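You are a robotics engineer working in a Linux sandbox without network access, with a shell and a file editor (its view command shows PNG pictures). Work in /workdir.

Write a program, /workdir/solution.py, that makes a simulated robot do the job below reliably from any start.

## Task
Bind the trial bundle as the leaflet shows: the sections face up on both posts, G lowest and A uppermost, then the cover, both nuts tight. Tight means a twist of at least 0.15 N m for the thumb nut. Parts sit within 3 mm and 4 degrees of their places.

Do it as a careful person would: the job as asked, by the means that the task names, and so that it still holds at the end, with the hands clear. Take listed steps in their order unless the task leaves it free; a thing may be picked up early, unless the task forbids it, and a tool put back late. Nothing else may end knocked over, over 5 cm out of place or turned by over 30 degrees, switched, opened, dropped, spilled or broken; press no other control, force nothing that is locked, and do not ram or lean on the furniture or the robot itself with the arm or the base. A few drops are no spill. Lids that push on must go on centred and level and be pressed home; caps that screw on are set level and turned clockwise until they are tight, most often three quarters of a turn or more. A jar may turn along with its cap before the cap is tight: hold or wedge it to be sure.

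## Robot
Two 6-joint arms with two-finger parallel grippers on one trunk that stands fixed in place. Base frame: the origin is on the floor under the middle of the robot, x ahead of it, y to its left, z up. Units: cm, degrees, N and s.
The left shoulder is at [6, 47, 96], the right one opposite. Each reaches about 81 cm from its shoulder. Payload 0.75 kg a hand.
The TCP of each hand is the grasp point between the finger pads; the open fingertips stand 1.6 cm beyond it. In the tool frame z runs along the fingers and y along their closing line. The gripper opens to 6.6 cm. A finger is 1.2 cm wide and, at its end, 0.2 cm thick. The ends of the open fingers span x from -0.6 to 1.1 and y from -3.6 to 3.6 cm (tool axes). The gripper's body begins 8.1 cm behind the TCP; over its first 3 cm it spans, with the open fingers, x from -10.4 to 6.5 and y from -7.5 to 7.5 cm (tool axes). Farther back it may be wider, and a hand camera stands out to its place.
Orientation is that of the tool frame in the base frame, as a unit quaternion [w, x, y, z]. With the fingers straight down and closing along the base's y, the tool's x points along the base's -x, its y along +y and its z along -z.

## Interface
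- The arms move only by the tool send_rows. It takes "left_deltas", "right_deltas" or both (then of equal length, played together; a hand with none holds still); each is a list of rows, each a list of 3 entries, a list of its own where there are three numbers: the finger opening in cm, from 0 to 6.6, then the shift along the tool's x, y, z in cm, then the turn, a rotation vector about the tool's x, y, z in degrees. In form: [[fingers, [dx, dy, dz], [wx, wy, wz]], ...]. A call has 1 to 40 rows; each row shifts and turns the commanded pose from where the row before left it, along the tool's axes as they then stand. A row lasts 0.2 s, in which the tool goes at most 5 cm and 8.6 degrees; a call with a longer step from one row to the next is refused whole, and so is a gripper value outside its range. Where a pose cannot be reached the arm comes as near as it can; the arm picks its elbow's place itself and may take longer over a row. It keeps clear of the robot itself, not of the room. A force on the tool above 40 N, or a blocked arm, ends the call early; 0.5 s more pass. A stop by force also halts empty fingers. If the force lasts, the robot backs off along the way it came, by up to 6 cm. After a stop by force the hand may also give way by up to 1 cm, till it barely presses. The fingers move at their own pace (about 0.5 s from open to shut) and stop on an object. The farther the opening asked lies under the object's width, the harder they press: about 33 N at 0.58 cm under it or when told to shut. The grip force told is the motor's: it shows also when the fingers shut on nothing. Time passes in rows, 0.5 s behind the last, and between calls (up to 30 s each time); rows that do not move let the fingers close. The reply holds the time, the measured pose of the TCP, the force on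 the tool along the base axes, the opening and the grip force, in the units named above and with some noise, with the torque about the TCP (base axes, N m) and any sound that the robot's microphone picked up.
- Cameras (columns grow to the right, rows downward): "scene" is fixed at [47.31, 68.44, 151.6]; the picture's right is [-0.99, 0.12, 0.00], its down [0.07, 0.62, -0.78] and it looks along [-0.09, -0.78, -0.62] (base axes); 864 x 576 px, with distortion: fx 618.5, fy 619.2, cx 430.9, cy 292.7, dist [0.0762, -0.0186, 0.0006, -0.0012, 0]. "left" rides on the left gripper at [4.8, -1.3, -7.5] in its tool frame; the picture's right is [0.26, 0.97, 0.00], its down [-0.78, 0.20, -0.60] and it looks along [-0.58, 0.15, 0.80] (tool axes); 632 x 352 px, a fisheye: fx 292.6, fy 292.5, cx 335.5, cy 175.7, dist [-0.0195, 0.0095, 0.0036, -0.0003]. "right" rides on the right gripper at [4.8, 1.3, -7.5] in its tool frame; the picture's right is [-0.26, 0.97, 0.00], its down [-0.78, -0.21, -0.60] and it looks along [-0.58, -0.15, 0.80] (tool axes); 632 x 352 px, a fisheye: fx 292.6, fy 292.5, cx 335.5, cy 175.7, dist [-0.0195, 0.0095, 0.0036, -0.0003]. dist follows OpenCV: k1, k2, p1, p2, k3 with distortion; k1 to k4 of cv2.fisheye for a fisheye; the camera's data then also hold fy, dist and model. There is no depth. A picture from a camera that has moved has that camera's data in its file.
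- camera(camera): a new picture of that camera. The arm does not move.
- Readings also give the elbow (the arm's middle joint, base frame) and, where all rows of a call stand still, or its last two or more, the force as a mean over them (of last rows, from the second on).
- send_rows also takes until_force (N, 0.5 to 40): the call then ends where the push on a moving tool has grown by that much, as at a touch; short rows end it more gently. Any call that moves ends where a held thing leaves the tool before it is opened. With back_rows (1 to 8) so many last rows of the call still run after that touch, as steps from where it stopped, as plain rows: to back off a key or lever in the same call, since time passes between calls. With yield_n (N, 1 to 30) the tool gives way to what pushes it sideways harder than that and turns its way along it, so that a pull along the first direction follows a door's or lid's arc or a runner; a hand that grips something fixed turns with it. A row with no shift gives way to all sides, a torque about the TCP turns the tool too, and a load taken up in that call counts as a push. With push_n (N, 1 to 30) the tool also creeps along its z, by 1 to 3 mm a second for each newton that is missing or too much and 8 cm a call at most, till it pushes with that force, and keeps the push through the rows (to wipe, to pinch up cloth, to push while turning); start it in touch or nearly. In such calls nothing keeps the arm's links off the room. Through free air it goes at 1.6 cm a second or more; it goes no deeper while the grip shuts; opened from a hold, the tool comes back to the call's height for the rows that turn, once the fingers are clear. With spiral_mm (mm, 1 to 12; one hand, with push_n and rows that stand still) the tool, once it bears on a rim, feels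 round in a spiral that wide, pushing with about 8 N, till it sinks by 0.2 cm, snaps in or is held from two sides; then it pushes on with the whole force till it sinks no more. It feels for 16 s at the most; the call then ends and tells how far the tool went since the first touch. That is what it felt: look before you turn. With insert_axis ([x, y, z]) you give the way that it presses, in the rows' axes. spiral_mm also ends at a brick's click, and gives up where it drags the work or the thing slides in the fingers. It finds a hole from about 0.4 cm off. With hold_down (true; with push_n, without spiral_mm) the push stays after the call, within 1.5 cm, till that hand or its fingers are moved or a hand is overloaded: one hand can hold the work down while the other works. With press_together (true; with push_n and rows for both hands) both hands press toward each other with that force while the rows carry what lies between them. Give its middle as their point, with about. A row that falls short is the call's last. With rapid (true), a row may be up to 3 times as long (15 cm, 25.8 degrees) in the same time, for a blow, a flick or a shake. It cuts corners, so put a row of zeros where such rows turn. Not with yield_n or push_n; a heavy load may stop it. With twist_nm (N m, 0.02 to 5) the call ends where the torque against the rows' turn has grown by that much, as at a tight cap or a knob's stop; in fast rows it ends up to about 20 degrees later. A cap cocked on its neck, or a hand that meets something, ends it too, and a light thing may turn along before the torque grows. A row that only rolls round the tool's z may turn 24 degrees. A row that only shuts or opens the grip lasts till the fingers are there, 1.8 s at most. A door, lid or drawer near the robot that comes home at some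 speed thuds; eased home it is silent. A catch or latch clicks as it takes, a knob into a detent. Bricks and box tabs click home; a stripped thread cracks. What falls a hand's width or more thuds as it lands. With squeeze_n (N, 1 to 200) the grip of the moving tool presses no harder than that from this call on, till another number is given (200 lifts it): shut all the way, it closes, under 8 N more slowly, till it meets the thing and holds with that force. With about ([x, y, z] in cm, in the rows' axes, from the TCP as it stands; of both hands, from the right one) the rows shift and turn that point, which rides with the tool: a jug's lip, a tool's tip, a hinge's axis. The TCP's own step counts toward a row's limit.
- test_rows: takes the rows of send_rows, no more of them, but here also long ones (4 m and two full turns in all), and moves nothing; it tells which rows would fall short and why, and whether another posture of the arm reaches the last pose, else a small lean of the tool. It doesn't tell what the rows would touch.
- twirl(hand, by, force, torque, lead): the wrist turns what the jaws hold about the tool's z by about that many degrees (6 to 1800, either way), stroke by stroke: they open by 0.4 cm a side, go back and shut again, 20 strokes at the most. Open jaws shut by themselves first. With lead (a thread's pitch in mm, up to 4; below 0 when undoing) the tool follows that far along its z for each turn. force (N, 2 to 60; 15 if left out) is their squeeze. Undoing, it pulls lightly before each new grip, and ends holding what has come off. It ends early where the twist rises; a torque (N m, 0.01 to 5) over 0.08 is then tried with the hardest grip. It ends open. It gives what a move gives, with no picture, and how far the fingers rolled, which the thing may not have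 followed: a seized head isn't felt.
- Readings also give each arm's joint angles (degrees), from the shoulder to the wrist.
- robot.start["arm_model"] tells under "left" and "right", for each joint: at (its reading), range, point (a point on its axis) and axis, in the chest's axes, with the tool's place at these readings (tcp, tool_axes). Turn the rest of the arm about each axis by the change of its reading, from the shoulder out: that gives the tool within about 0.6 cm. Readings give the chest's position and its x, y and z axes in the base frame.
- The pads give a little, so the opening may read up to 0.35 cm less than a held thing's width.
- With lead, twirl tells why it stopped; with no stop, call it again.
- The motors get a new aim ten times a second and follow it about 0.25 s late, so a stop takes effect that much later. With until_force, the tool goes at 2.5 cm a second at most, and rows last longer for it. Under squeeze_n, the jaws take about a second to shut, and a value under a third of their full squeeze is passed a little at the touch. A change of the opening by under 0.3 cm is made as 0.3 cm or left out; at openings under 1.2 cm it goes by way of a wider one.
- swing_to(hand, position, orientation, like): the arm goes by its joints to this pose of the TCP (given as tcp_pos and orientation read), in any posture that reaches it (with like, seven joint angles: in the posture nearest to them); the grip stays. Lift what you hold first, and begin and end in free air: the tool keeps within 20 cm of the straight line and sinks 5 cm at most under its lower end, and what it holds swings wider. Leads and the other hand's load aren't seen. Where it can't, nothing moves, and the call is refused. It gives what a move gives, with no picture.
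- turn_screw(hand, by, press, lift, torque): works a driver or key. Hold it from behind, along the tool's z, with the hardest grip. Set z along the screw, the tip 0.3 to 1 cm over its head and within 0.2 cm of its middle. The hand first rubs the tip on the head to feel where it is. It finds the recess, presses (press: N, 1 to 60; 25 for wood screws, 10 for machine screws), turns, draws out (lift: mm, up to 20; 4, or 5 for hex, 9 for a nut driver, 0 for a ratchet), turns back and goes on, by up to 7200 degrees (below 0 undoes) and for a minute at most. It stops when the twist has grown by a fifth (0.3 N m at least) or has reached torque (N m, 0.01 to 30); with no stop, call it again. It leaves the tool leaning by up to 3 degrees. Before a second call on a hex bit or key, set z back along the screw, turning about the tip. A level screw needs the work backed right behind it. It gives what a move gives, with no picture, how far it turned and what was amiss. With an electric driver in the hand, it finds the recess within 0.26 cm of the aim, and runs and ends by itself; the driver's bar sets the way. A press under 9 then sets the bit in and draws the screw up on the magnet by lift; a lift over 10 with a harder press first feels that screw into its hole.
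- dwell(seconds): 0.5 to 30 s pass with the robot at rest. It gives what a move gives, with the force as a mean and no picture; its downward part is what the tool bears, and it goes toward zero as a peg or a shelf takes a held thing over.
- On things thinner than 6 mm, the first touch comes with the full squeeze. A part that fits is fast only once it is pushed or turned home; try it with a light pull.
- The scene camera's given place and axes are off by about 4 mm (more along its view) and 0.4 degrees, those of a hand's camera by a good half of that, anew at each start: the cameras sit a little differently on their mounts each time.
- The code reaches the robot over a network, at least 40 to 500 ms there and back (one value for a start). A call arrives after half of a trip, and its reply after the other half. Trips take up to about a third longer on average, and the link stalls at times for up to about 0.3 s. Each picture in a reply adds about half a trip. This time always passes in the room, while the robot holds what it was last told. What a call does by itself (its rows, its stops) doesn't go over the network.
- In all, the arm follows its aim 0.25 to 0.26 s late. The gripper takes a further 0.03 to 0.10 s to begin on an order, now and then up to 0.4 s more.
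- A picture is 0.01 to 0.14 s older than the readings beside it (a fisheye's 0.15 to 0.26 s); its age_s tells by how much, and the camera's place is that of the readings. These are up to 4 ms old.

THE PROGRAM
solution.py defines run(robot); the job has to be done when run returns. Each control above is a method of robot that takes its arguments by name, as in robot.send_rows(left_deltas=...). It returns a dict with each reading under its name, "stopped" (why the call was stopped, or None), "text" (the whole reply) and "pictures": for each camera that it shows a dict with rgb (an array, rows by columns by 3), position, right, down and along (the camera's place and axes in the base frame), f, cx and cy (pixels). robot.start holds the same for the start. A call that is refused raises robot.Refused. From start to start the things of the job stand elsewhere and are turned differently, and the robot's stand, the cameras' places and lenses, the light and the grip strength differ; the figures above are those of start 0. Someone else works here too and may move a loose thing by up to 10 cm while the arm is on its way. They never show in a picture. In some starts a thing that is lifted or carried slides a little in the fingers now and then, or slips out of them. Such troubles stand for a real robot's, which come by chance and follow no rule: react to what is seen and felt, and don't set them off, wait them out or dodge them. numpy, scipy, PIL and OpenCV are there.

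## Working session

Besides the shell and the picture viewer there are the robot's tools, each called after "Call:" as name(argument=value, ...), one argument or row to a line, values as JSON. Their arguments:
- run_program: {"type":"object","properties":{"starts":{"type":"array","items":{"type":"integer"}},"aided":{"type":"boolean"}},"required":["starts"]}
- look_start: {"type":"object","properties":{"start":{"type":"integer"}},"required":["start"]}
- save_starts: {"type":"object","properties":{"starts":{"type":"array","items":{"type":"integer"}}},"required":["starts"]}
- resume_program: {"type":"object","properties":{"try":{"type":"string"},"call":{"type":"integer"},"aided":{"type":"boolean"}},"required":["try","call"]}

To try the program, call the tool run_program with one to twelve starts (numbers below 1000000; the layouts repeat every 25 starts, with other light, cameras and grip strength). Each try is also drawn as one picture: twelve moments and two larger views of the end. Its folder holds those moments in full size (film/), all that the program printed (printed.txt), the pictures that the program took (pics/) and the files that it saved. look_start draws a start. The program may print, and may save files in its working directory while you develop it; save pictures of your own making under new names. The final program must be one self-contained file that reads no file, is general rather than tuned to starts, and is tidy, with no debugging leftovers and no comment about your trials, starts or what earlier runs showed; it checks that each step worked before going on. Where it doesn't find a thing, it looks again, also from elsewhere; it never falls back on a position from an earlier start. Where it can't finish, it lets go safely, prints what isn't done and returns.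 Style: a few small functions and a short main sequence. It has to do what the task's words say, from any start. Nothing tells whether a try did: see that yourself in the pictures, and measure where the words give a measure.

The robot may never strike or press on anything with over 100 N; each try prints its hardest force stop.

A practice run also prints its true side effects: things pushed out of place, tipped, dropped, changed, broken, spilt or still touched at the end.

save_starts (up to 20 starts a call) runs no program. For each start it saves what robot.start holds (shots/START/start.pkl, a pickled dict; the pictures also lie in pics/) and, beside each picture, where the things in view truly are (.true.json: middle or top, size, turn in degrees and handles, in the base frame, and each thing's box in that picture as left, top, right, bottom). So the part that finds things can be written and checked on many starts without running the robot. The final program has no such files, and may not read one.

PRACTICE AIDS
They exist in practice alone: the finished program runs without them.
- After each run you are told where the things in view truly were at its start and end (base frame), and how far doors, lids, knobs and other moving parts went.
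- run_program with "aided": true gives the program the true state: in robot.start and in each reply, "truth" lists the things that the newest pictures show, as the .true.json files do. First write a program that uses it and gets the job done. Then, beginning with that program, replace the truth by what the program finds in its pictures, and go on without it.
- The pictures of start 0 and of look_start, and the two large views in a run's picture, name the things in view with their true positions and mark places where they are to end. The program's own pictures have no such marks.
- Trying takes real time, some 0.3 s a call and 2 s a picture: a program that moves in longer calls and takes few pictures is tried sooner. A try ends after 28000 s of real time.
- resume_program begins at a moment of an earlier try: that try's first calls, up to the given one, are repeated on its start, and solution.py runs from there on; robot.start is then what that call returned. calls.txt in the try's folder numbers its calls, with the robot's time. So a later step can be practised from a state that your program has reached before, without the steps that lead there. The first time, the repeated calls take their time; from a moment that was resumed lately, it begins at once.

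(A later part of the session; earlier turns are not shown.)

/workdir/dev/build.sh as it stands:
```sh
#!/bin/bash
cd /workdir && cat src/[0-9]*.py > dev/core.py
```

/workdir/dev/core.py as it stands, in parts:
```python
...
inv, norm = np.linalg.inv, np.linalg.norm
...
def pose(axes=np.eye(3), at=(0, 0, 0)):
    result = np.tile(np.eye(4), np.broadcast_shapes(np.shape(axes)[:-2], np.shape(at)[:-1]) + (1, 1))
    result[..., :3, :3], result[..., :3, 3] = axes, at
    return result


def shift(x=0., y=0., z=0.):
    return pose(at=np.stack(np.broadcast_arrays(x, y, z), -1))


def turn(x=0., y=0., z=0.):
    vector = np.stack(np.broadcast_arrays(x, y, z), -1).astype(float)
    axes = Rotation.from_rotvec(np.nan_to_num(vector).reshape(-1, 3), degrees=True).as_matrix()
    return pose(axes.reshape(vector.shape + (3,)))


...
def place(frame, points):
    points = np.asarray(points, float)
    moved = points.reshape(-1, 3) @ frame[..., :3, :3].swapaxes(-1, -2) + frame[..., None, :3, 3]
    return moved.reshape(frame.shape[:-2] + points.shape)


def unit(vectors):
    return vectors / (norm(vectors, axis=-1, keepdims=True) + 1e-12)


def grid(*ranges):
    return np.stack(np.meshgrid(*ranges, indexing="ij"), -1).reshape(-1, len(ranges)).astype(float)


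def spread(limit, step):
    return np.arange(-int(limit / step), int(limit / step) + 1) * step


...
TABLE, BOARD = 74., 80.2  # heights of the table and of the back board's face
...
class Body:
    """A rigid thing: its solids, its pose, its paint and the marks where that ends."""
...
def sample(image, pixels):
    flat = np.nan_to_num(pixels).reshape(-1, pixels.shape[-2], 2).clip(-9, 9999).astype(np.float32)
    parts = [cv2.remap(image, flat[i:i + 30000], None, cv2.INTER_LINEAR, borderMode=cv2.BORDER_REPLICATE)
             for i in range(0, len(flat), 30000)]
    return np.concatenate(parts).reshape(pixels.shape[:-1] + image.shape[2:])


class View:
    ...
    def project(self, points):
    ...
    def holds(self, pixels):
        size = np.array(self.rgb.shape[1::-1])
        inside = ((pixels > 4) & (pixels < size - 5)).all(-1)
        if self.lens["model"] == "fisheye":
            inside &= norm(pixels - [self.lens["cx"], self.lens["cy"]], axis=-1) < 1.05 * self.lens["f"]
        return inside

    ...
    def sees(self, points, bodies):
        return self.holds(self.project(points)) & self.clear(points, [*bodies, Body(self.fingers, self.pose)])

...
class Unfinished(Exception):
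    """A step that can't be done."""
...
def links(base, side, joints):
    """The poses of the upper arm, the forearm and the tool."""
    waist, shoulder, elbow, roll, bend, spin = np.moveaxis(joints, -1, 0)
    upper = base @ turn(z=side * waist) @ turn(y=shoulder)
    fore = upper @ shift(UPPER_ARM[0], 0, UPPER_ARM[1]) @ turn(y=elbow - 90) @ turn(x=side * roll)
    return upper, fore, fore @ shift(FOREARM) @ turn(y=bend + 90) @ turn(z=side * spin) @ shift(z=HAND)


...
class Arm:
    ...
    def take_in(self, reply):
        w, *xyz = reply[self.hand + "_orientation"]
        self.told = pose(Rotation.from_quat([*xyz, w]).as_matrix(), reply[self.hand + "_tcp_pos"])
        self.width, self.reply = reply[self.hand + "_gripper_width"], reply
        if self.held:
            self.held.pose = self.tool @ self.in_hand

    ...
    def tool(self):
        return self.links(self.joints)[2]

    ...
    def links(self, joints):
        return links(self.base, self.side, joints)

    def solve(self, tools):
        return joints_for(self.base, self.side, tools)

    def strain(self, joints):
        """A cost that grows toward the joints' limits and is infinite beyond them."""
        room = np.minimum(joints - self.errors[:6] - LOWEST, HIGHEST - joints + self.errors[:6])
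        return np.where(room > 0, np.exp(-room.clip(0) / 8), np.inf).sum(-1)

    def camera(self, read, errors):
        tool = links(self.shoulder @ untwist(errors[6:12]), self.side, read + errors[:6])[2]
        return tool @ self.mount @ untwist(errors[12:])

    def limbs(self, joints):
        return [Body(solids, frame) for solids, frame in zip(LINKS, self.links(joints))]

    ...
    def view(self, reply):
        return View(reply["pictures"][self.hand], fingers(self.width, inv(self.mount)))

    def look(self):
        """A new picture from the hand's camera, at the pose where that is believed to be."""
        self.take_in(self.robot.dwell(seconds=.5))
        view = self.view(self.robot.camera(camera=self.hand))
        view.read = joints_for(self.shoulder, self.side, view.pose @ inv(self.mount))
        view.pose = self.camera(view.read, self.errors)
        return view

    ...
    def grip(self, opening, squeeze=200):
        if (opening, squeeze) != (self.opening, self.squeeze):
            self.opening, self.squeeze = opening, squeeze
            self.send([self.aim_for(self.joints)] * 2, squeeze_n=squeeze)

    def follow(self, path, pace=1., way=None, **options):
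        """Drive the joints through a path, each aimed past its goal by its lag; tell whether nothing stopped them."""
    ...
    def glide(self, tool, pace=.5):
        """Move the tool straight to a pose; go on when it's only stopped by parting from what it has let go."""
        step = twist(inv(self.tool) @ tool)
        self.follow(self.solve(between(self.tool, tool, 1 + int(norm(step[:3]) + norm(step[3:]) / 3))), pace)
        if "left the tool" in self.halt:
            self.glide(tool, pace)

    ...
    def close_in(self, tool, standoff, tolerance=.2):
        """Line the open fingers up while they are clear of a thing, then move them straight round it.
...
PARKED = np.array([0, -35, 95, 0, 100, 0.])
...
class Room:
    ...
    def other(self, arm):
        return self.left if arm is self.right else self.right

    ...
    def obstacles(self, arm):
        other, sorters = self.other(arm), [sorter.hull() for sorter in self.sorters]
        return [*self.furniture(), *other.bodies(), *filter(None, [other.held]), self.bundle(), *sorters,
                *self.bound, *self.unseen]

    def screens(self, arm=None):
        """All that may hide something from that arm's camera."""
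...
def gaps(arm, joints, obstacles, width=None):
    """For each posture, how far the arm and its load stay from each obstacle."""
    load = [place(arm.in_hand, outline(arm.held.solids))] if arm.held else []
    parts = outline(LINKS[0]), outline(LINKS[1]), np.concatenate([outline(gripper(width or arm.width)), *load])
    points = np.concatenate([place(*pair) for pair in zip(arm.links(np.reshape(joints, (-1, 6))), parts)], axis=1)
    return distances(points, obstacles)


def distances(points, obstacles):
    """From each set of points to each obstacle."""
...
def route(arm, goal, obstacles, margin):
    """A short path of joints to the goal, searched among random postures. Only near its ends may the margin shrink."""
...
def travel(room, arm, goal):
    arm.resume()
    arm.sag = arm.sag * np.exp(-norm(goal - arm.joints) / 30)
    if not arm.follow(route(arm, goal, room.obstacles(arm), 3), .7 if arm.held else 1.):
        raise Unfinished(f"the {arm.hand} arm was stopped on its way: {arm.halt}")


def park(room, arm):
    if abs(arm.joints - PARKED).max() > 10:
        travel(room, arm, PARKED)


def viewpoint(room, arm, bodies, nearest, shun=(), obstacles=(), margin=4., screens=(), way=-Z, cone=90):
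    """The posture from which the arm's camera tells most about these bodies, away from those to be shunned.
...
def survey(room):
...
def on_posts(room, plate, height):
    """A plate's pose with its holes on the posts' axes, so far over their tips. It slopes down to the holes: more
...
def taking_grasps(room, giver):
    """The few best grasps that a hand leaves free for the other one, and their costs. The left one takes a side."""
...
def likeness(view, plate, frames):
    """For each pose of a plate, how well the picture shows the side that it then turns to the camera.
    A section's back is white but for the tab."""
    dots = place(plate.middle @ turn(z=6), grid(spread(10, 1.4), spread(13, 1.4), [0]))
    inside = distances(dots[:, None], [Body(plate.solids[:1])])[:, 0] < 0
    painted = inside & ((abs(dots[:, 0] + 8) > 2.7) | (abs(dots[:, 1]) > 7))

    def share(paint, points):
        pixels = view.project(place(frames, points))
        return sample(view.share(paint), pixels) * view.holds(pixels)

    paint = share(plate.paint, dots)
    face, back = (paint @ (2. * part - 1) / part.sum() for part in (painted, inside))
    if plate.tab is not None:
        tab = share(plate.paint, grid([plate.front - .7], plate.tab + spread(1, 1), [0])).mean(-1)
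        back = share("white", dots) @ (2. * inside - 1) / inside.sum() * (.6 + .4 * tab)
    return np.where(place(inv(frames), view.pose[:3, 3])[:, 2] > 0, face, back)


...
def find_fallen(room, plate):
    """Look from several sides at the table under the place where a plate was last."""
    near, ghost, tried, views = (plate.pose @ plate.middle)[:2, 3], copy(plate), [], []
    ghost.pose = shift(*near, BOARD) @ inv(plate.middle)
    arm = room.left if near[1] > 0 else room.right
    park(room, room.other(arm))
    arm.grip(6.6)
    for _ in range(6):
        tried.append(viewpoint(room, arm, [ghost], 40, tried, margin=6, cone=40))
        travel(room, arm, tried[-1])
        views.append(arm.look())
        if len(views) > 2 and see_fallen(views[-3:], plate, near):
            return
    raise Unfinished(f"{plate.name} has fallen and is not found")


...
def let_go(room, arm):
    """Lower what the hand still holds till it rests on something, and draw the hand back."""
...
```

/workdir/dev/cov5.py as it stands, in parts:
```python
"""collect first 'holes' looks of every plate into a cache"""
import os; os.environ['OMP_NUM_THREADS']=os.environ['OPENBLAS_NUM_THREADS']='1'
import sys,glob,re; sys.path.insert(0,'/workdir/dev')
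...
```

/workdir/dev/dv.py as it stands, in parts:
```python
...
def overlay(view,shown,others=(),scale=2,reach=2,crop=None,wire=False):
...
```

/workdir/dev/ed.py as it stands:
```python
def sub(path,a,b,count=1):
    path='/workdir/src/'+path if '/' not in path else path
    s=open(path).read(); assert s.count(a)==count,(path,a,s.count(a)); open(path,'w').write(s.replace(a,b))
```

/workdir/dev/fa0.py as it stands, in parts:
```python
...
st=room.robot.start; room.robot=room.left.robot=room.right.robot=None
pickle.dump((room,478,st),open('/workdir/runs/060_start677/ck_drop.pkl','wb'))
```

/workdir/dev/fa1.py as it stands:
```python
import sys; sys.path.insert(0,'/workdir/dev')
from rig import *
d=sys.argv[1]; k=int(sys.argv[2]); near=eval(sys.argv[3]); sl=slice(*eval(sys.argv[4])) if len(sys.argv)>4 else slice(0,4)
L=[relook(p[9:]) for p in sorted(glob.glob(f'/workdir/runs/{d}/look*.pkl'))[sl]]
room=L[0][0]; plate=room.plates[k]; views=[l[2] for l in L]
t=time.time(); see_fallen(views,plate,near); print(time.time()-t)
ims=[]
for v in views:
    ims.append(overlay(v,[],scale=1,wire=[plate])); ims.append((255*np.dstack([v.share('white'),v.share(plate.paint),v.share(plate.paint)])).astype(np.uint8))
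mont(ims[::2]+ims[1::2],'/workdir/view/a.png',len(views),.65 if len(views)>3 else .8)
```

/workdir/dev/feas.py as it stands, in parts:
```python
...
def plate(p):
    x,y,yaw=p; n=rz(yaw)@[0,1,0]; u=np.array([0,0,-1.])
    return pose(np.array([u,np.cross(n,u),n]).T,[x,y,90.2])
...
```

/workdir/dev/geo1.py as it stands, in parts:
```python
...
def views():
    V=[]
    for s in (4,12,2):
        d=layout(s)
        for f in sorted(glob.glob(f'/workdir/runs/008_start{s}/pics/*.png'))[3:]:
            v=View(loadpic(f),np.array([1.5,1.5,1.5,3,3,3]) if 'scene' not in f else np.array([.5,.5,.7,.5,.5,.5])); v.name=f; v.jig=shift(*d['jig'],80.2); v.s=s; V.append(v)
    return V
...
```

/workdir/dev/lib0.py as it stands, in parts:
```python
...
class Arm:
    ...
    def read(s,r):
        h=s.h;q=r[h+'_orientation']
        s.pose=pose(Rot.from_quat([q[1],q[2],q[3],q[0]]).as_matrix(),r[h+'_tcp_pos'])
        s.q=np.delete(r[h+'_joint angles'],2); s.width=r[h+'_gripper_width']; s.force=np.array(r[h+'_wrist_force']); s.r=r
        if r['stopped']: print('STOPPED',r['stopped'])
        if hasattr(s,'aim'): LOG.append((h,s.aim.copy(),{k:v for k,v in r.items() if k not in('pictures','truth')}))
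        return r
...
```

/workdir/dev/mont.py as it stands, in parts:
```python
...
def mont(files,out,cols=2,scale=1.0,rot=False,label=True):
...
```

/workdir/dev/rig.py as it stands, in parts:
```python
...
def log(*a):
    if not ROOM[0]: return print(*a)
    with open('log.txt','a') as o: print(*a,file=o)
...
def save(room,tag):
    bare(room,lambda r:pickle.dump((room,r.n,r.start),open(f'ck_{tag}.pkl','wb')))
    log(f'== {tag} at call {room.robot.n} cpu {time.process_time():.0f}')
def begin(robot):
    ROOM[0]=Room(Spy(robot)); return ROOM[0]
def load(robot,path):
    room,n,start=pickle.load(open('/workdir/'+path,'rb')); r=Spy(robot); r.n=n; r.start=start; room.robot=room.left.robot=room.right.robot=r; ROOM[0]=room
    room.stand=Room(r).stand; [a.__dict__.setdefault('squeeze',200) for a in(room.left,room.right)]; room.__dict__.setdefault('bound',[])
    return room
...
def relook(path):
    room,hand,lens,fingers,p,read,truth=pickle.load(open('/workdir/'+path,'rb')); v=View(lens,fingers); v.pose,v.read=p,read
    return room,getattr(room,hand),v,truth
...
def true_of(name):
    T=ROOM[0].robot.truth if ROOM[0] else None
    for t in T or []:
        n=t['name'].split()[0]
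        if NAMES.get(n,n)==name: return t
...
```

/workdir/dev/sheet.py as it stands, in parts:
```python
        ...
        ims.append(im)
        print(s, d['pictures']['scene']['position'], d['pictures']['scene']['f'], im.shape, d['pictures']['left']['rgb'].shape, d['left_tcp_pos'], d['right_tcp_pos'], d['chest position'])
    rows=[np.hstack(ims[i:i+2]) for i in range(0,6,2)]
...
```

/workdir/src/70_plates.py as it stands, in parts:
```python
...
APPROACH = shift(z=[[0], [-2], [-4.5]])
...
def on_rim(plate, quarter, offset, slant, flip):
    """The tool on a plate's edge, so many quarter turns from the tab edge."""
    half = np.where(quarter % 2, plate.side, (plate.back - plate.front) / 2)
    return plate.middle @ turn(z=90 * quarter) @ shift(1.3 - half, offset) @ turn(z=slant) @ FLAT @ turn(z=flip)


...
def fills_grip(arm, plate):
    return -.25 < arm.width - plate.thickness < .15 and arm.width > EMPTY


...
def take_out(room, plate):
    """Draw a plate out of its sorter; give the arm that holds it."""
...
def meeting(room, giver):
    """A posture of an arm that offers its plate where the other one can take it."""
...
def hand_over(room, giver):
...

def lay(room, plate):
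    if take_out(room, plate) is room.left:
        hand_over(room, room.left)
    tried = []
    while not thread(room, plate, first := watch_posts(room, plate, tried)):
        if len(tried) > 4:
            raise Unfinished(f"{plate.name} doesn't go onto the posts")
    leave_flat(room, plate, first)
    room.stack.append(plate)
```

View /workdir/view/a.png

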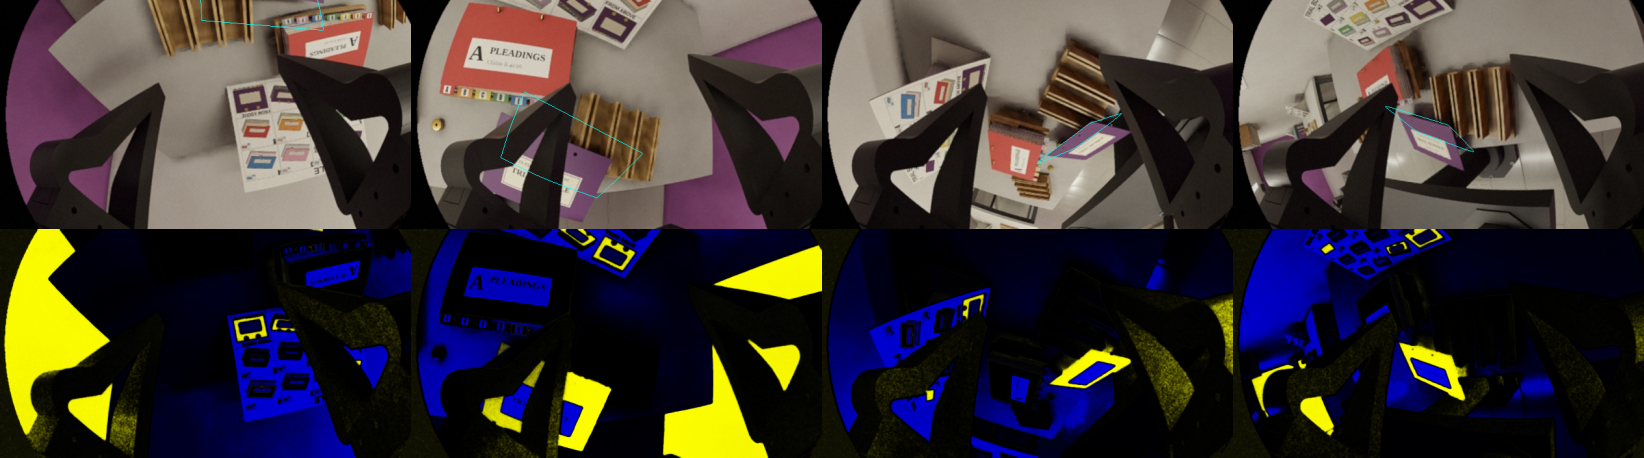

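```bash
cd /workdir && cat > src/75_fallen.py <<'E'
# ---------------------------------------------------------------- a plate that has fallen

def evolve(cost, low, high):
    """Search for the case between these bounds that costs least; give its cost, followed by the case."""
    random = np.random.default_rng(0)
    cases = random.uniform(low, high, (2500, len(low)))
    for scale in np.geomspace(.1, .003, 16):
        costs = cost(*cases.T)
        best = cases[np.argsort(costs)[:15]]
        steps = random.normal(0, scale, (210, len(low))) * np.subtract(high, low)
        cases = np.r_[best, best.repeat(14, 0) + steps].clip(low, high)
    return costs.min(), *best[0]


def likeness(view, plate, frames):
    """For each pose of a plate, how well the picture shows the side that it then turns to the camera.
    A section's back is white but for the tab."""
    dots = place(plate.middle @ turn(z=6), grid(spread(10, 1.4), spread(13, 1.4), [0]))
    inside = distances(dots[:, None], [Body(plate.solids[:1])])[:, 0] < 0
    painted = inside & ((abs(dots[:, 0] + 8) > 2.7) | (abs(dots[:, 1]) > 7))

    def share(paint, points):
        pixels = view.project(place(frames, points))
        return sample(view.share(paint), pixels) * view.holds(pixels)

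    paint = share(plate.paint, dots)
    face, back = (paint @ (2. * part - 1) / part.sum() for part in (painted, inside))
    if plate.tab is not None:
        tab = share(plate.paint, grid([plate.front - .7], plate.tab + spread(1, 1), [0])).mean(-1)
        back = share("white", dots) @ (2. * inside - 1) / inside.sum() * (.6 + .4 * tab)
    return np.where(place(inv(frames), view.pose[:3, 3])[:, 2] > 0, face, back)


def see_fallen(views, plate, x, y):
    """Find a plate that lies or leans anyhow near a place; give how well the pictures show it."""
    def frames(dx, dy, height, roll, pitch, yaw, side):
        turned = turn(roll, pitch) @ turn(z=yaw) @ turn(x=side) @ inv(plate.middle)
        return shift(x + dx, y + dy, TABLE + height - place(turned, plate.solids[0].points)[..., 2].min(-1)) @ turned

    def cost(*case):
        return -np.mean([likeness(view, plate, frames(*case)) for view in views], axis=0)

    best = min(evolve(cost, [-22, -22, 0, -90, -90, yaw, side], [22, 22, 11, 90, 90, yaw + 100, side])
               for yaw, side in product((0, 90, 180, 270), (0, 180)))
    plate.pose = frames(*best[1:])
    print("fallen", np.array(best), (plate.pose @ plate.middle)[:3, 3])
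    return -best[0]


def find_fallen(room, plate):
    """Look from several sides at the table round the place where a plate was last."""
    (x, y), ghost, tried, views = (plate.pose @ plate.middle)[:2, 3], copy(plate), [], []
    ghost.pose = shift(x, y, BOARD) @ inv(plate.middle)
    arm = room.left if y > 0 else room.right
    park(room, room.other(arm))
    arm.grip(6.6)
    for _ in range(8):
        tried.append(viewpoint(room, arm, [ghost], 34, tried, margin=6, cone=45))
        travel(room, arm, tried[-1])
        views.append(arm.look())
        shown = see_fallen(views[-3:], plate, x, y)
        if shown > .55 and len(views) > 2:
            return
        if shown > .3:
            ghost.pose = shift(*(plate.pose @ plate.middle)[:3, 3]) @ inv(plate.middle)
    raise Unfinished(f"{plate.name} has fallen and is not found")


def scoop(plate, quarter, offset, slant, flip, pitch, roll, rise):
    """The opened tool round a plate's edge, turned out of the plate's plane."""
    return on_rim(plate, quarter, offset, slant, flip) @ shift(0, rise, .6) @ turn(pitch, 0, roll) @ shift(z=-.9)


def plan_scoop(room, arm, plate):
    """The best way for an arm to get a finger under an edge of a fallen plate: its cost, followed by the case."""
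    def cost(*case):
        quarter, offset, slant, _, pitch, roll, _ = case
        tools = plate.pose @ scoop(plate, *case) @ APPROACH
        joints = arm.solve(np.r_[tools, shift(z=16) @ tools[:1]])
        clear = gaps(arm, joints[:3], [*room.obstacles(arm), plate], 3.4).min(-1).reshape(3, -1).min(0)
        return (arm.strain(joints).max(0) + 30 * (.5 - clear).clip(0) - 2 * clear + (pitch / 25) ** 2 + (roll / 12) ** 2
                + abs(slant) / 60 + abs(offset) / 8 + (arm is room.right) + 9 * (quarter == 0) * (abs(offset) < 8))

    return min(evolve(cost, [quarter, -reach, -60, flip, -45, -20, -1], [quarter, reach, 60, flip, 45, 20, 1])
               for (quarter, reach), flip in product(enumerate((9, 6, 9, 6)), (0, 180)))


def retrieve(room, plate):
    """Take a fallen plate up by an edge that stands clear, and bring it into the left hand."""
    for _ in range(3):
        find_fallen(room, plate)
        for arm in room.left, room.right:
            park(room, arm)
        plans = {arm: plan_scoop(room, arm, plate) for arm in (room.left, room.right)}
        arm = min(plans, key=plans.get)
        cost, *case = plans[arm]
        print("scoop", arm.hand, np.array(list(plans.values())))
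        if cost > 15:
            break
        tool, room.unseen = plate.pose @ scoop(plate, *case), [plate]
        arm.grip(3.4)
        travel(room, arm, arm.solve(tool @ APPROACH[-1, 0]))
        room.unseen = []
        arm.close_in(tool, 3)
        arm.grip(0)
        arm.glide(shift(z=16) @ tool, .25)
        print("scooped", arm.width)
        if fills_grip(arm, plate):
            arm.held, arm.in_hand = plate, inv(on_rim(plate, *case[:4]))
            if arm is room.right:
                hand_over(room, arm)
            return room.left
        arm.grip(6.6)
    raise Unfinished(f"{plate.name} has fallen and can't be taken up")


def lay(room, plate):
    """Bring a plate from its sorter, or from where it falls on the way, onto the posts."""
    for fetch in take_out, retrieve, retrieve, retrieve:
        with suppress(Dropped):
            if fetch(room, plate) is room.left:
                hand_over(room, room.left)
            return put_on(room, plate)
    raise Unfinished(f"{plate.name} keeps falling")


E
python3 - <<'E'
import sys; sys.path.insert(0,'dev')
from ed import sub
sub('src/70_plates.py','''def lay(room, plate):
    if take_out(room, plate) is room.left:
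        hand_over(room, room.left)
    tried = []''','''def put_on(room, plate):
    tried = []''')
E
dev/build.sh; cat >> dev/fa1.py <<'E'
for a in room.left,room.right: a.told=links(a.shoulder,a.side,PARKED)[2]
for a in room.left,room.right:
    t=time.time(); p=plan_scoop(room,a,plate); tool=plate.pose@scoop(plate,*p[1:]); print(a.hand,np.array(p),'tcp',tool[:3,3],'z',tool[:3,2],gaps(a,a.solve(tool),[*room.obstacles(a),plate],3.4).min(),round(time.time()-t))
E
python3 dev/fa1.py 066_start677 7 "(45,-35)" 1,4
```

```text
Traceback (most recent call last):
  File "/workdir/dev/fa1.py", line 6, in <module>
    t=time.time(); see_fallen(views,plate,near); print(time.time()-t)
                   ~~~~~~~~~~^^^^^^^^^^^^^^^^^^
TypeError: see_fallen() missing 1 required positional argument: 'y'
```

View /workdir/view/a.png

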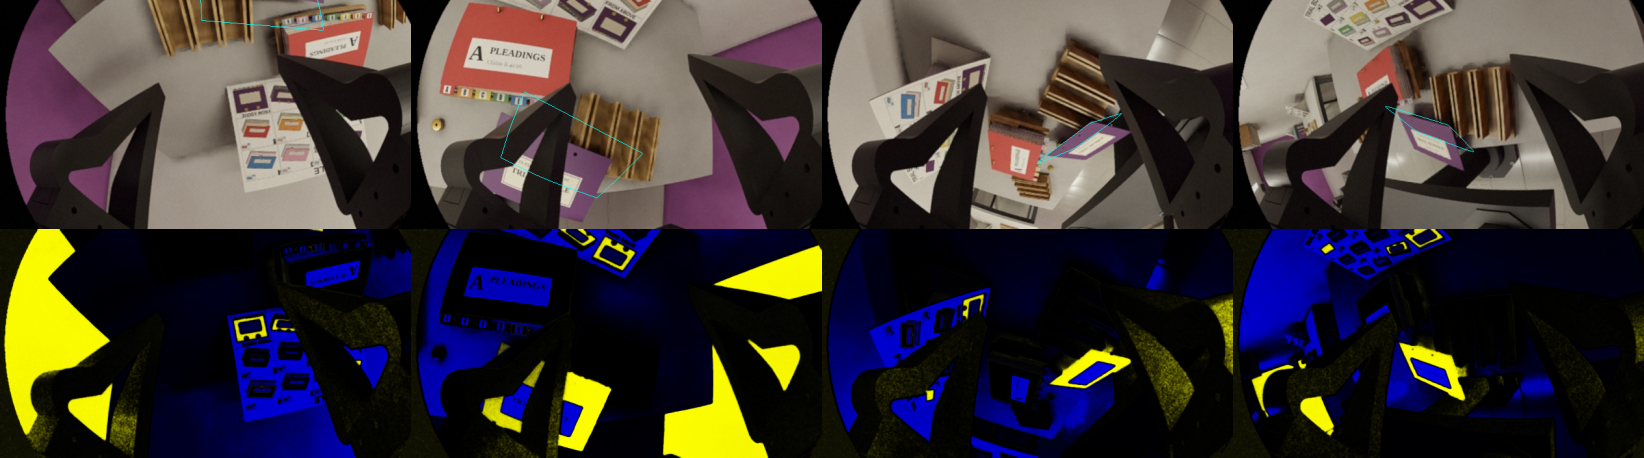

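```bash
cd /workdir && sed -i 's/see_fallen(views,plate,near)/see_fallen(views,plate,*near)/' dev/fa1.py; python3 dev/fa1.py 066_start677 7 "(45,-35)" 1,4
```

```text
 fallen [ -0.5   -7.61   2.6    0.08 -17.48 -41.5  147.55 180.  ] [ 37.39 -32.4   80.8 ]
4.193853139877319
left [   inf   0.    -4.14 -55.08   0.    28.19  16.51   0.21] tcp [ 39.61 -38.83  84.45] z [-0.96 -0.22 -0.14] 2.1924362 7
right [ -0.66   0.    -8.02  14.81 180.     0.01  -0.04  -0.  ] tcp [ 37.28 -42.23  84.51] z [-0.43  0.63 -0.64] 1.5972652 7
```

```bash
cd /workdir && cat > /tmp/t4.py <<'E'
import sys; sys.path.insert(0,'/workdir/dev')
from rig import *
L=[relook(p[9:]) for p in sorted(glob.glob(f'/workdir/runs/066_start677/look*.pkl'))[1:4]]
room=L[0][0]; plate=room.plates[7]; views=[l[2] for l in L]
ev=core.evolve
def spy(*a):
    r=ev(*a); print('   ',np.array(r)); return r
core.evolve=spy
see_fallen(views,plate,45,-35); core.evolve=ev
ims=[]
for v,l in zip(views,L):
    see_fallen([v],plate,45,-35); print(plate.pose[:3,2],l[1].joints)
    ims.append(overlay(v,[],scale=1,wire=[plate,room.jig,*room.sorters]))
print(room.right.errors)
mont(ims,'/workdir/view/a.png',3,.85)
E
python3 /tmp/t4.py
```

```text
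    [ -0.38 -12.55  -4.05   0.02 -43.68 -15.79  90.88   0.  ]
    [ -0.47 -14.29  -4.18   0.   -40.67  -3.94   4.92 180.  ]
    [ -0.42 -13.7   -6.57   1.3  -45.91  -8.92 189.72   0.  ]
    [ -0.5   -7.61   2.6    0.08 -17.48 -41.5  147.55 180.  ]
    [ -0.4   -6.92  -3.98   1.02 -29.61 -45.98 223.18   0.  ]
    [ -0.47 -13.97  -4.07   0.   -41.    -6.42 187.45 180.  ]
    [ -0.44 -13.7   -6.2    0.91 -45.69 -10.14 369.85   0.  ]
    [ -0.47 -12.     6.22   0.43  -9.7  -14.96 343.27 180.  ]
 fallen [ -0.5   -7.61   2.6    0.08 -17.48 -41.5  147.55 180.  ] [ 37.39 -32.4   80.8 ]
 fallen [ -0.84 -15.72 -19.35   5.03  19.49 -90.   153.42   0.  ] [ 29.28 -54.35  91.79]
[-0.98 -0.21 -0.04] [  50.57   -3.57  112.04  -58.12   68.97 -137.92]
 fallen [ -0.7   -7.89   3.28   0.   -17.22 -40.49 340.59 180.  ] [ 37.11 -31.72  79.88]
[ 0.64 -0.27 -0.72] [ -28.13   12.83   73.97   11.99   87.38 -142.67]
 fallen [ -0.69  -7.65  -4.19   0.   -30.36 -52.41  11.76   0.  ] [ 37.35 -39.19  85.32]
[-0.75  0.44  0.49] [-41.72   1.07  96.59  40.17  77.84 143.49]
[ 0.86  0.34 -0.34 -3.48  0.79 -1.81  0.04  0.32  0.02 -0.01 -0.    0.02 -0.13  0.26  0.04 -0.22  0.03  0.03]
```

View /workdir/view/a.png

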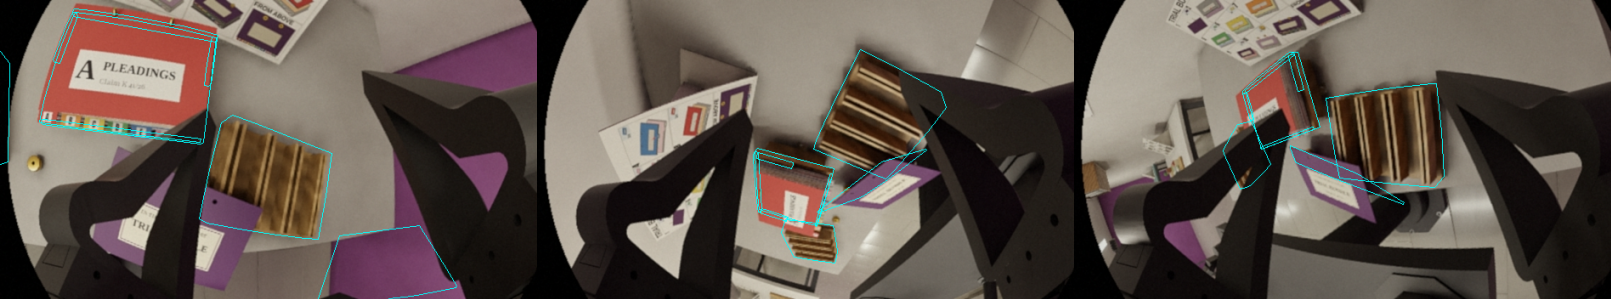

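```bash
cd /workdir && python3 - <<'E'
f='src/75_fallen.py'
s=open(f).read()
a=s.index('def likeness'); b=s.index('def find_fallen')
s=s[:a]+'''def likeness(view, plate, frames):
    """For each pose of a plate, how well and how squarely the picture shows the side that it then turns to the
    camera. A section's back is white but for the tab."""
    dots = place(plate.middle @ turn(z=6), grid(spread(10, 1.4), spread(13, 1.4), [0]))
    inside = distances(dots[:, None], [Body(plate.solids[:1])])[:, 0] < 0
    label = (abs(dots[:, 0] + 8) < 2.7) & (abs(dots[:, 1]) < 7)

    def shares(points):
        pixels = view.project(place(frames, points))
        return np.array([sample(view.share(name), pixels) for name in (plate.paint, "white")]) * view.holds(pixels)

    (paint, white), weights = shares(dots), (2. * inside - 1) / inside.sum()
    face, back = paint @ weights + (white - paint) @ (label * weights), paint @ weights
    if plate.tab is not None:
        tab = shares(grid([plate.front - .7], plate.tab + spread(1, 1), [0]))[0].mean(-1)
        back = white @ weights * (.6 + .4 * tab)
    facing = unit(place(inv(frames), view.pose[:3, 3]))[:, 2]
    return np.where(facing > 0, face, back) * np.tanh(3 * abs(facing))


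def see_fallen(views, plate, x, y):
    """Find a plate that lies or leans anyhow near a place; give how well the pictures show it."""
    def frames(dx, dy, height, lean, toward, yaw, side):
        turned = turn(z=toward) @ turn(y=90 * lean ** 2) @ turn(z=yaw - toward) @ turn(x=side) @ inv(plate.middle)
        lowest = place(turned, plate.solids[0].points)[..., 2].min(-1)
        return shift(x + dx, y + dy, TABLE + np.maximum(height, 0) - lowest) @ turned

    def cost(*case):
        return -np.mean([likeness(view, plate, frames(*case)) for view in views], axis=0)

    best = min(evolve(cost, [-22, -22, -11, 0, -270, yaw, side], [22, 22, 11, 1, 270, yaw + 100, side])
               for yaw, side in product((0, 90, 180, 270), (0, 180)))
    plate.pose = frames(*best[1:])
    print("fallen", np.array(best), (plate.pose @ plate.middle)[:3, 3])
    return -best[0]


'''+s[b:]
open(f,'w').write(s)
E
dev/build.sh; time python3 /tmp/t4.py
```

```text
    [  -0.41  -11.17    6.36    1.5     0.33 -243.52    0.      0.  ]
    [ -0.37 -12.67   3.44  -7.37   0.51 186.96  77.9  180.  ]
    [ -0.43 -12.51   6.67   0.8    0.4  150.43 163.21   0.  ]
    [  -0.41  -12.59    6.47  -10.84    0.42 -191.49  158.86  180.  ]
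    [ -0.39 -12.56   2.29 -10.52   0.56 191.01 279.7    0.  ]
    [ -0.38 -12.84   3.49  -8.37   0.52 184.62 260.46 180.  ]
    [ -0.55 -12.04   6.82  -4.46   0.44 146.56 343.09   0.  ]
    [ -0.43 -12.23   6.54  -7.22   0.45 148.49 344.09 180.  ]
 fallen [ -0.55 -12.04   6.82  -4.46   0.44 146.56 343.09   0.  ] [ 32.96 -28.18  77.26]
 fallen [ -0.77 -18.64 -22.     4.33   0.91 121.99  33.55 180.  ] [ 26.36 -57.    88.96]
[ 0.51 -0.82 -0.27] [  50.57   -3.57  112.04  -58.12   68.97 -137.92]
 fallen [ -0.66 -12.54   7.57  -4.29   0.43 153.89 334.43   0.  ] [ 32.46 -27.43  76.37]
[-0.26  0.13  0.96] [ -28.13   12.83   73.97   11.99   87.38 -142.67]
 fallen [ -0.67 -12.1    8.13  -6.41   0.37 153.74 340.33   0.  ] [ 32.9  -26.87  75.98]
[-0.19  0.09  0.98] [-41.72   1.07  96.59  40.17  77.84 143.49]
[ 0.86  0.34 -0.34 -3.48  0.79 -1.81  0.04  0.32  0.02 -0.01 -0.    0.02 -0.13  0.26  0.04 -0.22  0.03  0.03]
real	0m9.187s
user	0m17.400s
sys	0m0.484s
```

```bash
cd /workdir && python3 - <<'E'
f='src/75_fallen.py'
s=open(f).read()
a=s.index('def find_fallen'); b=s.index('def scoop')
s=s[:a]+'''def find_fallen(room, plate):
    """Look from several sides at the table round the place where a plate was last."""
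    (x, y), ghost, tried, views, shown = (plate.pose @ plate.middle)[:2, 3], copy(plate), [], [], 0
    arm = room.left if y > 0 else room.right
    park(room, room.other(arm))
    arm.grip(6.6)
    while shown < .55 or len(views) < 3:
        if len(views) > 8:
            raise Unfinished(f"{plate.name} has fallen and is not found")
        ghost.pose = shift(x, y, BOARD) @ inv(plate.middle)
        if shown > .35 and len(views) > 1:
            ghost.pose = plate.pose @ turn(x=180 * (plate.pose[2, 2] < 0))
        tried.append(viewpoint(room, arm, [ghost], 34, tried[-2:], margin=6, cone=45))
        travel(room, arm, tried[-1])
        views.append(arm.look())
        shown = see_fallen(views[-3:], plate, x, y)


'''+s[b:]
open(f,'w').write(s)
E
dev/build.sh; python3 dev/fa1.py 066_start677 7 "(45,-35)" 1,4; cat > solution.py <<'E'
import sys; sys.path.insert(0,'/workdir/dev')
from rig import *
def run(robot):
    room=load(robot,'runs/060_start677/ck_drop.pkl')
    for a in room.left,room.right: a.take_in(robot.start); a.aim=a.told
    room.right.opening=3.5
    plate=room.plates[7]; plate.pose=shift(43,-25,100)@inv(plate.middle)
    try:
        hand_over(room,retrieve(room,plate)); put_on(room,plate)
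    finally: print(open('log.txt').read(),true_of('cover'))
E
```

```text
 fallen [ -0.55 -12.04   6.82  -4.46   0.44 146.56 343.09   0.  ] [ 32.96 -28.18  77.26]
4.6322243213653564
left [  3.77   3.    -2.46   7.78 180.   -45.    -6.12  -1.  ] tcp [ 33.19 -18.2   77.29] z [ 0.02 -0.8  -0.6 ] 0.5009041 7
right [ 0.41  1.   -0.4   0.2   0.   18.67  0.79  0.33] tcp [ 30.23 -37.44  78.81] z [ 0.36  0.85 -0.39] 0.7264023 6
```

Call:
resume_program(
  try="runs/060_start677",
  call=485,
  aided=true,
)

```text
start 677: the program crashed; ended at 1140 s after 72 calls; force stops 0; side effects: tb cover is still touched; picture: runs/067_start677/film.png
truly, at the start (base frame, cm): costs section middle [45.7, 8.5, 83.5], turned -164.0 degrees; exhibits section middle [41.9, -36.2, 83.5], turned -11.0 degrees; letters section middle [42.6, 19.1, 83.5], turned -164.0 degrees; reports section middle [39.7, -46.9, 83.5], turned -11.0 degrees; statements section middle [47.2, 3.2, 83.5], turned -164.0 degrees; orders section middle [40.8, -41.6, 83.5], turned -11.0 degrees; pleadings section middle [44.2, 13.8, 83.5], turned -164.0 degrees; front cover middle [38.6, -52.3, 83.1], turned -11.0 degrees; thumb nut middle [40.4, -6.0, 74.6], turned -70.0 degrees; thumb nut middle [40.6, -21.3, 74.6], turned -74.0 degrees; back board middle [53.5, -20.0, 82.7], turned -90.0 degrees; paper sorter middle [44.9, 11.2, 76.5], turned -74.0 degrees; paper sorter middle [40.3, -44.3, 76.5], turned -101.0 degrees
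truly, at the end (base frame, cm): costs section middle [52.7, -20.2, 80.5], turned -90.0 degrees; exhibits section middle [52.7, -20.2, 81.0], turned -89.0 degrees; letters section middle [52.7, -20.1, 81.6], turned -90.0 degrees; reports section middle [52.8, -20.1, 82.2], turned -90.0 degrees; statements section middle [52.7, -20.2, 82.8], turned -90.0 degrees; orders section middle [52.7, -20.2, 83.4], turned -90.0 degrees; pleadings section middle [52.7, -20.2, 83.8], turned -90.0 degrees; front cover middle [49.4, -26.1, 101.9], turned -90.0 degrees; thumb nut middle [40.4, -6.0, 74.6], turned -70.0 degrees; thumb nut middle [40.6, -21.3, 74.6], turned -74.0 degrees; back board middle [53.4, -20.1, 82.7], turned -90.0 degrees; paper sorter middle [40.3, -44.3, 76.5], turned -101.0 degrees; leaflet middle [77.0, -27.4, 87.3], turned -100.0 degrees
483 fallen [ -0.54  -8.01  -3.74  -8.15   0.3  -72.3  348.76   0.  ] [ 34.99 -28.74  75.93]
487 fallen [  -0.48   -7.79   -3.33   -4.66    0.25 -111.16  348.83    0.  ] [ 35.21 -28.33  75.28]
491 fallen [ -0.51  -9.13  -3.31   3.14   0.06 121.69 342.81   0.  ] [ 33.87 -28.31  77.31]
495 fallen [ -0.64  -9.88  -3.29  -5.98   0.47 148.58 341.95   0.  ] [ 33.12 -28.29  77.42]
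497 scoop right [[  3.88   3.    -1.88  -1.93 180.   -45.     8.41  -1.  ]
 [  0.31   1.     0.19   5.56   0.    21.64   2.07  -0.19]]
506 closed [ 0.02 -0.07 -0.04]
508 scooped 0.16
514 held cover [160 289] [ 0.1   0.72 -0.19 -0.75  0.38  1.14] 6
521 closed [-0.06 -0.02  0.05]
542 closed [-0.1  -0.05 -0.06]
 {'name': 'front cover', 'centre': [49.5, -26.1, 101.9], 'size': [21.6, 15.4, 0.2], 'yaw': -90.0, 'tilt': 4, 'foot_top_z': [101.3, 102.6]}
Traceback (most recent call last):
  File "solution.py", line 9, in run
    hand_over(room,retrieve(room,plate)); put_on(room,plate)
                                          ~~~~~~^^^^^^^^^^^^
  File "/workdir/dev/core.py", line 1315, in put_on
    while not thread(room, plate, first := watch_posts(room, plate, tried)):
                                           ~~~~~~~~~~~^^^^^^^^^^^^^^^^^^^^
  File "/workdir/dev/core.py", line 1231, in watch_posts
    tried.append(viewpoint(room, left, shown, 16, tried, [ghost, *hand], 4, hand + waiting, cone=53))
                 ~~~~~~~~~^^^^^^^^^^^^^^^^^^^^^^^^^^^^^^^^^^^^^^^^^^^^^^^^^^^^^^^^^^^^^^^^^^^^^^^^^^
  File "/workdir/dev/core.py", line 817, in viewpoint
    raise Unfinished(f"the {arm.hand} camera can't be brought into view")
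core.Unfinished: the left camera can't be brought into view
```

```bash
cd /workdir && ls runs/067_start677/look* | tail -3; tail -22 runs/067_start677/replies.txt | grep -E "^#|right_(tcp|ori|joint a)"; cat > /tmp/t5.py <<'E'
import sys; sys.path.insert(0,'/workdir/dev')
from rig import *
room,arm,v,_=relook(sorted(glob.glob('/workdir/runs/067_start677/look*.pkl'))[-1][9:])
plate=room.plates[7]; left,right=room.left,room.right
tools,costs=taking_grasps(room,left)
left.held=None; right.held=plate; left.told=links(left.shoulder,left.side,PARKED)[2]; left.width=6.6
def count(arm,bodies,nearest,obstacles,cone,seed,way=-Z):
    random, count = np.random.default_rng(seed), 30000
    centre = np.mean([place(body.pose, solid.points).mean(0) for body in bodies for solid in body.solids[:2]], axis=0)
    along = unit(random.normal(way, cone / 75, (count, 3)))
    r = unit(np.cross(along, random.normal(size=(count, 3))))
    ranges = np.linspace(nearest, nearest + 24, count)[:, None]
    cameras = pose(np.stack([r, np.cross(along, r), along], -1), centre - along * ranges)@ turn(x=random.uniform(-16, -4, count))
    joints = arm.solve(cameras @ inv(arm.mount))
    easy = (arm.strain(joints) < 1.1) & (along @ way > np.cos(np.radians(cone)))
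    g=gaps(arm,joints[easy],[*room.obstacles(arm),*obstacles]); m=g.min(-1)
    return easy.sum(),[(m>k).sum() for k in(4,3,2)],np.bincount(g.argmin(-1))
for t,c in zip(tools,costs):
    right.in_hand=inv(t); ghost=copy(plate); ghost.pose=on_posts(room,plate,1)
    hand, shown = right.limbs(right.solve(ghost.pose @ t)), [ghost, room.posts, room.stack[-1]]
    plate.pose=shift(-4,-6)@on_posts(room,plate,16); q=right.solve(plate.pose@t); right.told=links(right.shoulder,1,q-right.errors[:6])[2]; right.width=.2
    print(round(c,1),t[1,3].round(1),t[:2,2],t[1,0].round(1),*count(left,shown,16,[ghost,*hand],53,0),count(left,shown,16,[ghost,*hand],62,0)[1])
E
python3 /tmp/t5.py | sed 's/np.int64//g'
```

```text
runs/067_start677/look495.pkl
runs/067_start677/look514.pkl
runs/067_start677/look533.pkl
#550 send<follow<travel send_rows {'right_deltas': 23}
right_tcp_pos: [43.14, -27.83, 101.53]
right_orientation: [0.474, -0.494, 0.554, -0.474]
right_joint angles: [49.6, 1.4, 0.0, 136.7, -115.5, 61.6, 55.9]
0.2 0.0 [1. 0.] -1.0 3619 [(0), (1), (9)] [2892  402    0    0    0    0    0    0  176    0    0    0    3  146] [(0), (1), (6)]
0.3 0.0 [ 0.98 -0.17] -1.0 3619 [(0), (0), (3)] [2867  388    0    0    0    0    0    0  160    0    0    0   28  176] [(0), (1), (4)]
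0.5 0.0 [1. 0.] 1.0 3619 [(0), (5), (30)] [2953  421    0    0    0    0    0    3  205    0    2    0   12   23] [(0), (5), (23)]
0.6 0.0 [ 0.94 -0.34] -0.9 3619 [(0), (0), (0)] [2844  371    0    0    0    0    0    0  154    0    0    0   68  182] [(0), (0), (0)]
0.7 0.0 [ 0.98 -0.17] 1.0 3619 [(0), (3), (20)] [2915  391    0    0    0    0    0    1  195    0    1    0   43   73] [(0), (2), (13)]
0.7 1.5 [1. 0.] -1.0 3619 [(0), (1), (6)] [2865  392    0    0    0    0    0    0  162    0    0    0    9  191] [(0), (1), (4)]
0.8 -1.5 [1. 0.] -1.0 3619 [(0), (2), (18)] [2911  415    0    0    0    0    0    1  184    0    1    0    0  107] [(0), (2), (10)]
0.8 1.5 [ 0.98 -0.17] -1.0 3619 [(0), (0), (0)] [2840  375    0    0    0    0    0    0  150    0    0    0   32  222] [(0), (0), (2)]
```

```bash
cd /workdir && sed -i 's|^plate=room.plates\[7\]; left|room.stack[-1].pose=room.jig.pose@shift(z=room.height); plate=room.plates[7]; left|' /tmp/t5.py; python3 /tmp/t5.py | sed 's/np.int64//g' | head -3; grep -h " standing" runs/0[345]*/log.txt | cut -c1-100
```

```text
0.2 0.0 [1. 0.] -1.0 892 [(423), (519), (607)] [  0  12   6   0   0 175 365   0   1   0 127   0   0 206] [(624), (732), (868)]
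0.3 0.0 [ 0.98 -0.17] -1.0 892 [(395), (476), (557)] [  0   9   6   0   0 310 227   0   1   0  85   0   7 247] [(572), (686), (787)]
0.5 0.0 [1. 0.] 1.0 892 [(467), (577), (664)] [  0  17   6   0   1  30 522   1   2   0 205   0   8 100] [(718), (834), (950)]
101 standing section F [138 138] [-0.16  0.15  0.01  0.32 -0.06  0.94]
110 standing section F [137 138] [-0.15  0.01  0.03  0.23 -0.11  0.92]
96 standing section F [138 138] [-0.2   0.17  0.09  0.23  0.04  0.99]
127 standing section F [139 139] [-0.19  0.24  0.08  0.25  0.05  0.83]
530 standing cover [144 145] [-0.23  0.4   0.1   0.43  0.03  1.38]
110 standing section F [141 141] [-0.27  0.14  0.1   0.36  0.16  1.3 ]
248 standing section C [0 0] [-0.8 -3.5  0.5 -0.  12.  -0. ]
256 standing section C [0 0] [-0.8 -1.   0.5  0.  12.  -4.5]
264 standing section C [0 0] [-0.8 -4.   0.5  0.  12.  -4.5]
272 standing section C [0 0] [-0.8  0.5  0.5 -0.  12.  -4.5]
130 standing section F [112 115] [-0.03 -0.09  0.02 -0.09 -0.22 -0.87]
346 standing section B [13 76] [ 0.01  4.5  -0.03  1.04  0.85  8.88]
288 standing section D [146 146] [-0.   -0.38  0.02  0.36 -0.02  1.  ]
131 standing section F [138 139] [-0.23  0.28  0.07  0.35  0.12  0.86]
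65 standing section G [59 63] [-0.   -1.01 -0.16  0.11  0.86  0.32]
80 standing section G [ 89 115] [ 0.02 -1.02 -0.05 -0.15  0.04 -0.97]
```

```bash
cd /workdir && python3 - <<'E'
import sys; sys.path.insert(0,'dev')
from ed import sub
sub('src/70_plates.py','''                if fills_grip(arm, plate):
                    arm.glide(start @ end @ tool, .5)
                    sorter.plates.remove(plate)
                    return arm
''','''        if arm.held and fills_grip(arm, plate):
            sorter.plates.remove(plate)
            arm.glide(start @ end @ tool, .5)
            return arm
''')
f='src/75_fallen.py'
sub(f,'(.6 + .4 * tab)','(.4 + .6 * tab)')
sub(f,'''near a place; give how well the pictures show it."""''','''near a place; give how well the pictures show what isn't hidden."""''')
sub(f,'''    print("fallen", np.array(best), (plate.pose @ plate.middle)[:3, 3])
    return -best[0]
''','''    dots = place(plate.pose @ plate.middle, grid(spread(7, 2), spread(10, 2), [0]))
    print("fallen", np.array(best), (plate.pose @ plate.middle)[:3, 3], np.array([view.sees(dots, screens).mean() for view in views]))
    return -best[0] / max(.4, np.mean([view.sees(dots, screens) for view in views]))
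''')
sub(f,'def see_fallen(views, plate, x, y):','def see_fallen(views, plate, x, y, screens):')
sub(f,'see_fallen(views[-3:], plate, x, y)','see_fallen(views[-3:], plate, x, y, room.screens(arm))')
sub(f,'while shown < .55 or','while shown < .65 or')
sub(f,'if shown > .35 and','if shown > .4 and')
E
dev/build.sh; cat > dev/sol_drop.py <<'E'
"""practice only: let each plate fall once on its way, to try the recovery"""
import sys; sys.path.insert(0,'/workdir/dev')
import os; os.environ['OMP_NUM_THREADS']=os.environ['OPENBLAS_NUM_THREADS']='1'
from rig import *
def run(robot):
    room=begin(robot); survey(room); save(room,'survey')
    rng=np.random.default_rng(int(abs(robot.start['left_tcp_pos'][0])*100))
    for plate in room.plates[:4]:
        try:
            arm=take_out(room,plate)
            goal=meeting(room,arm) if arm is room.left else arm.solve(shift(-4,-6)@on_posts(room,plate,16)@inv(arm.in_hand))
            path=np.r_[[arm.joints],route(arm,goal,room.obstacles(arm),3)]; u=rng.random()**2*(len(path)-1); k=int(u)
            arm.follow([*path[1:k+1],path[k]+(u-k)*(path[k+1]-path[k])],.7)
            arm.held=None; arm.grip(1.5); room.robot.camera(camera='scene'); room.robot.dwell(seconds=1); room.robot.camera(camera='scene')
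            t=true_of(plate.name); save(room,'drop'+plate.name[-1]); print(plate.name[-1],room.robot.n,t and (t['centre'],t['tilt']),end=' '); log('DROP',t)
            if not t: continue
            hand_over(room,retrieve(room,plate)); put_on(room,plate); print('OK')
        except Exception as e:
            log(traceback.format_exc()); print('FAIL',room.robot.n,repr(e))
            for arm in room.right,room.left: let_go(room,arm)
E
cp dev/sol_drop.py solution.py
```

```text
(no output)
```

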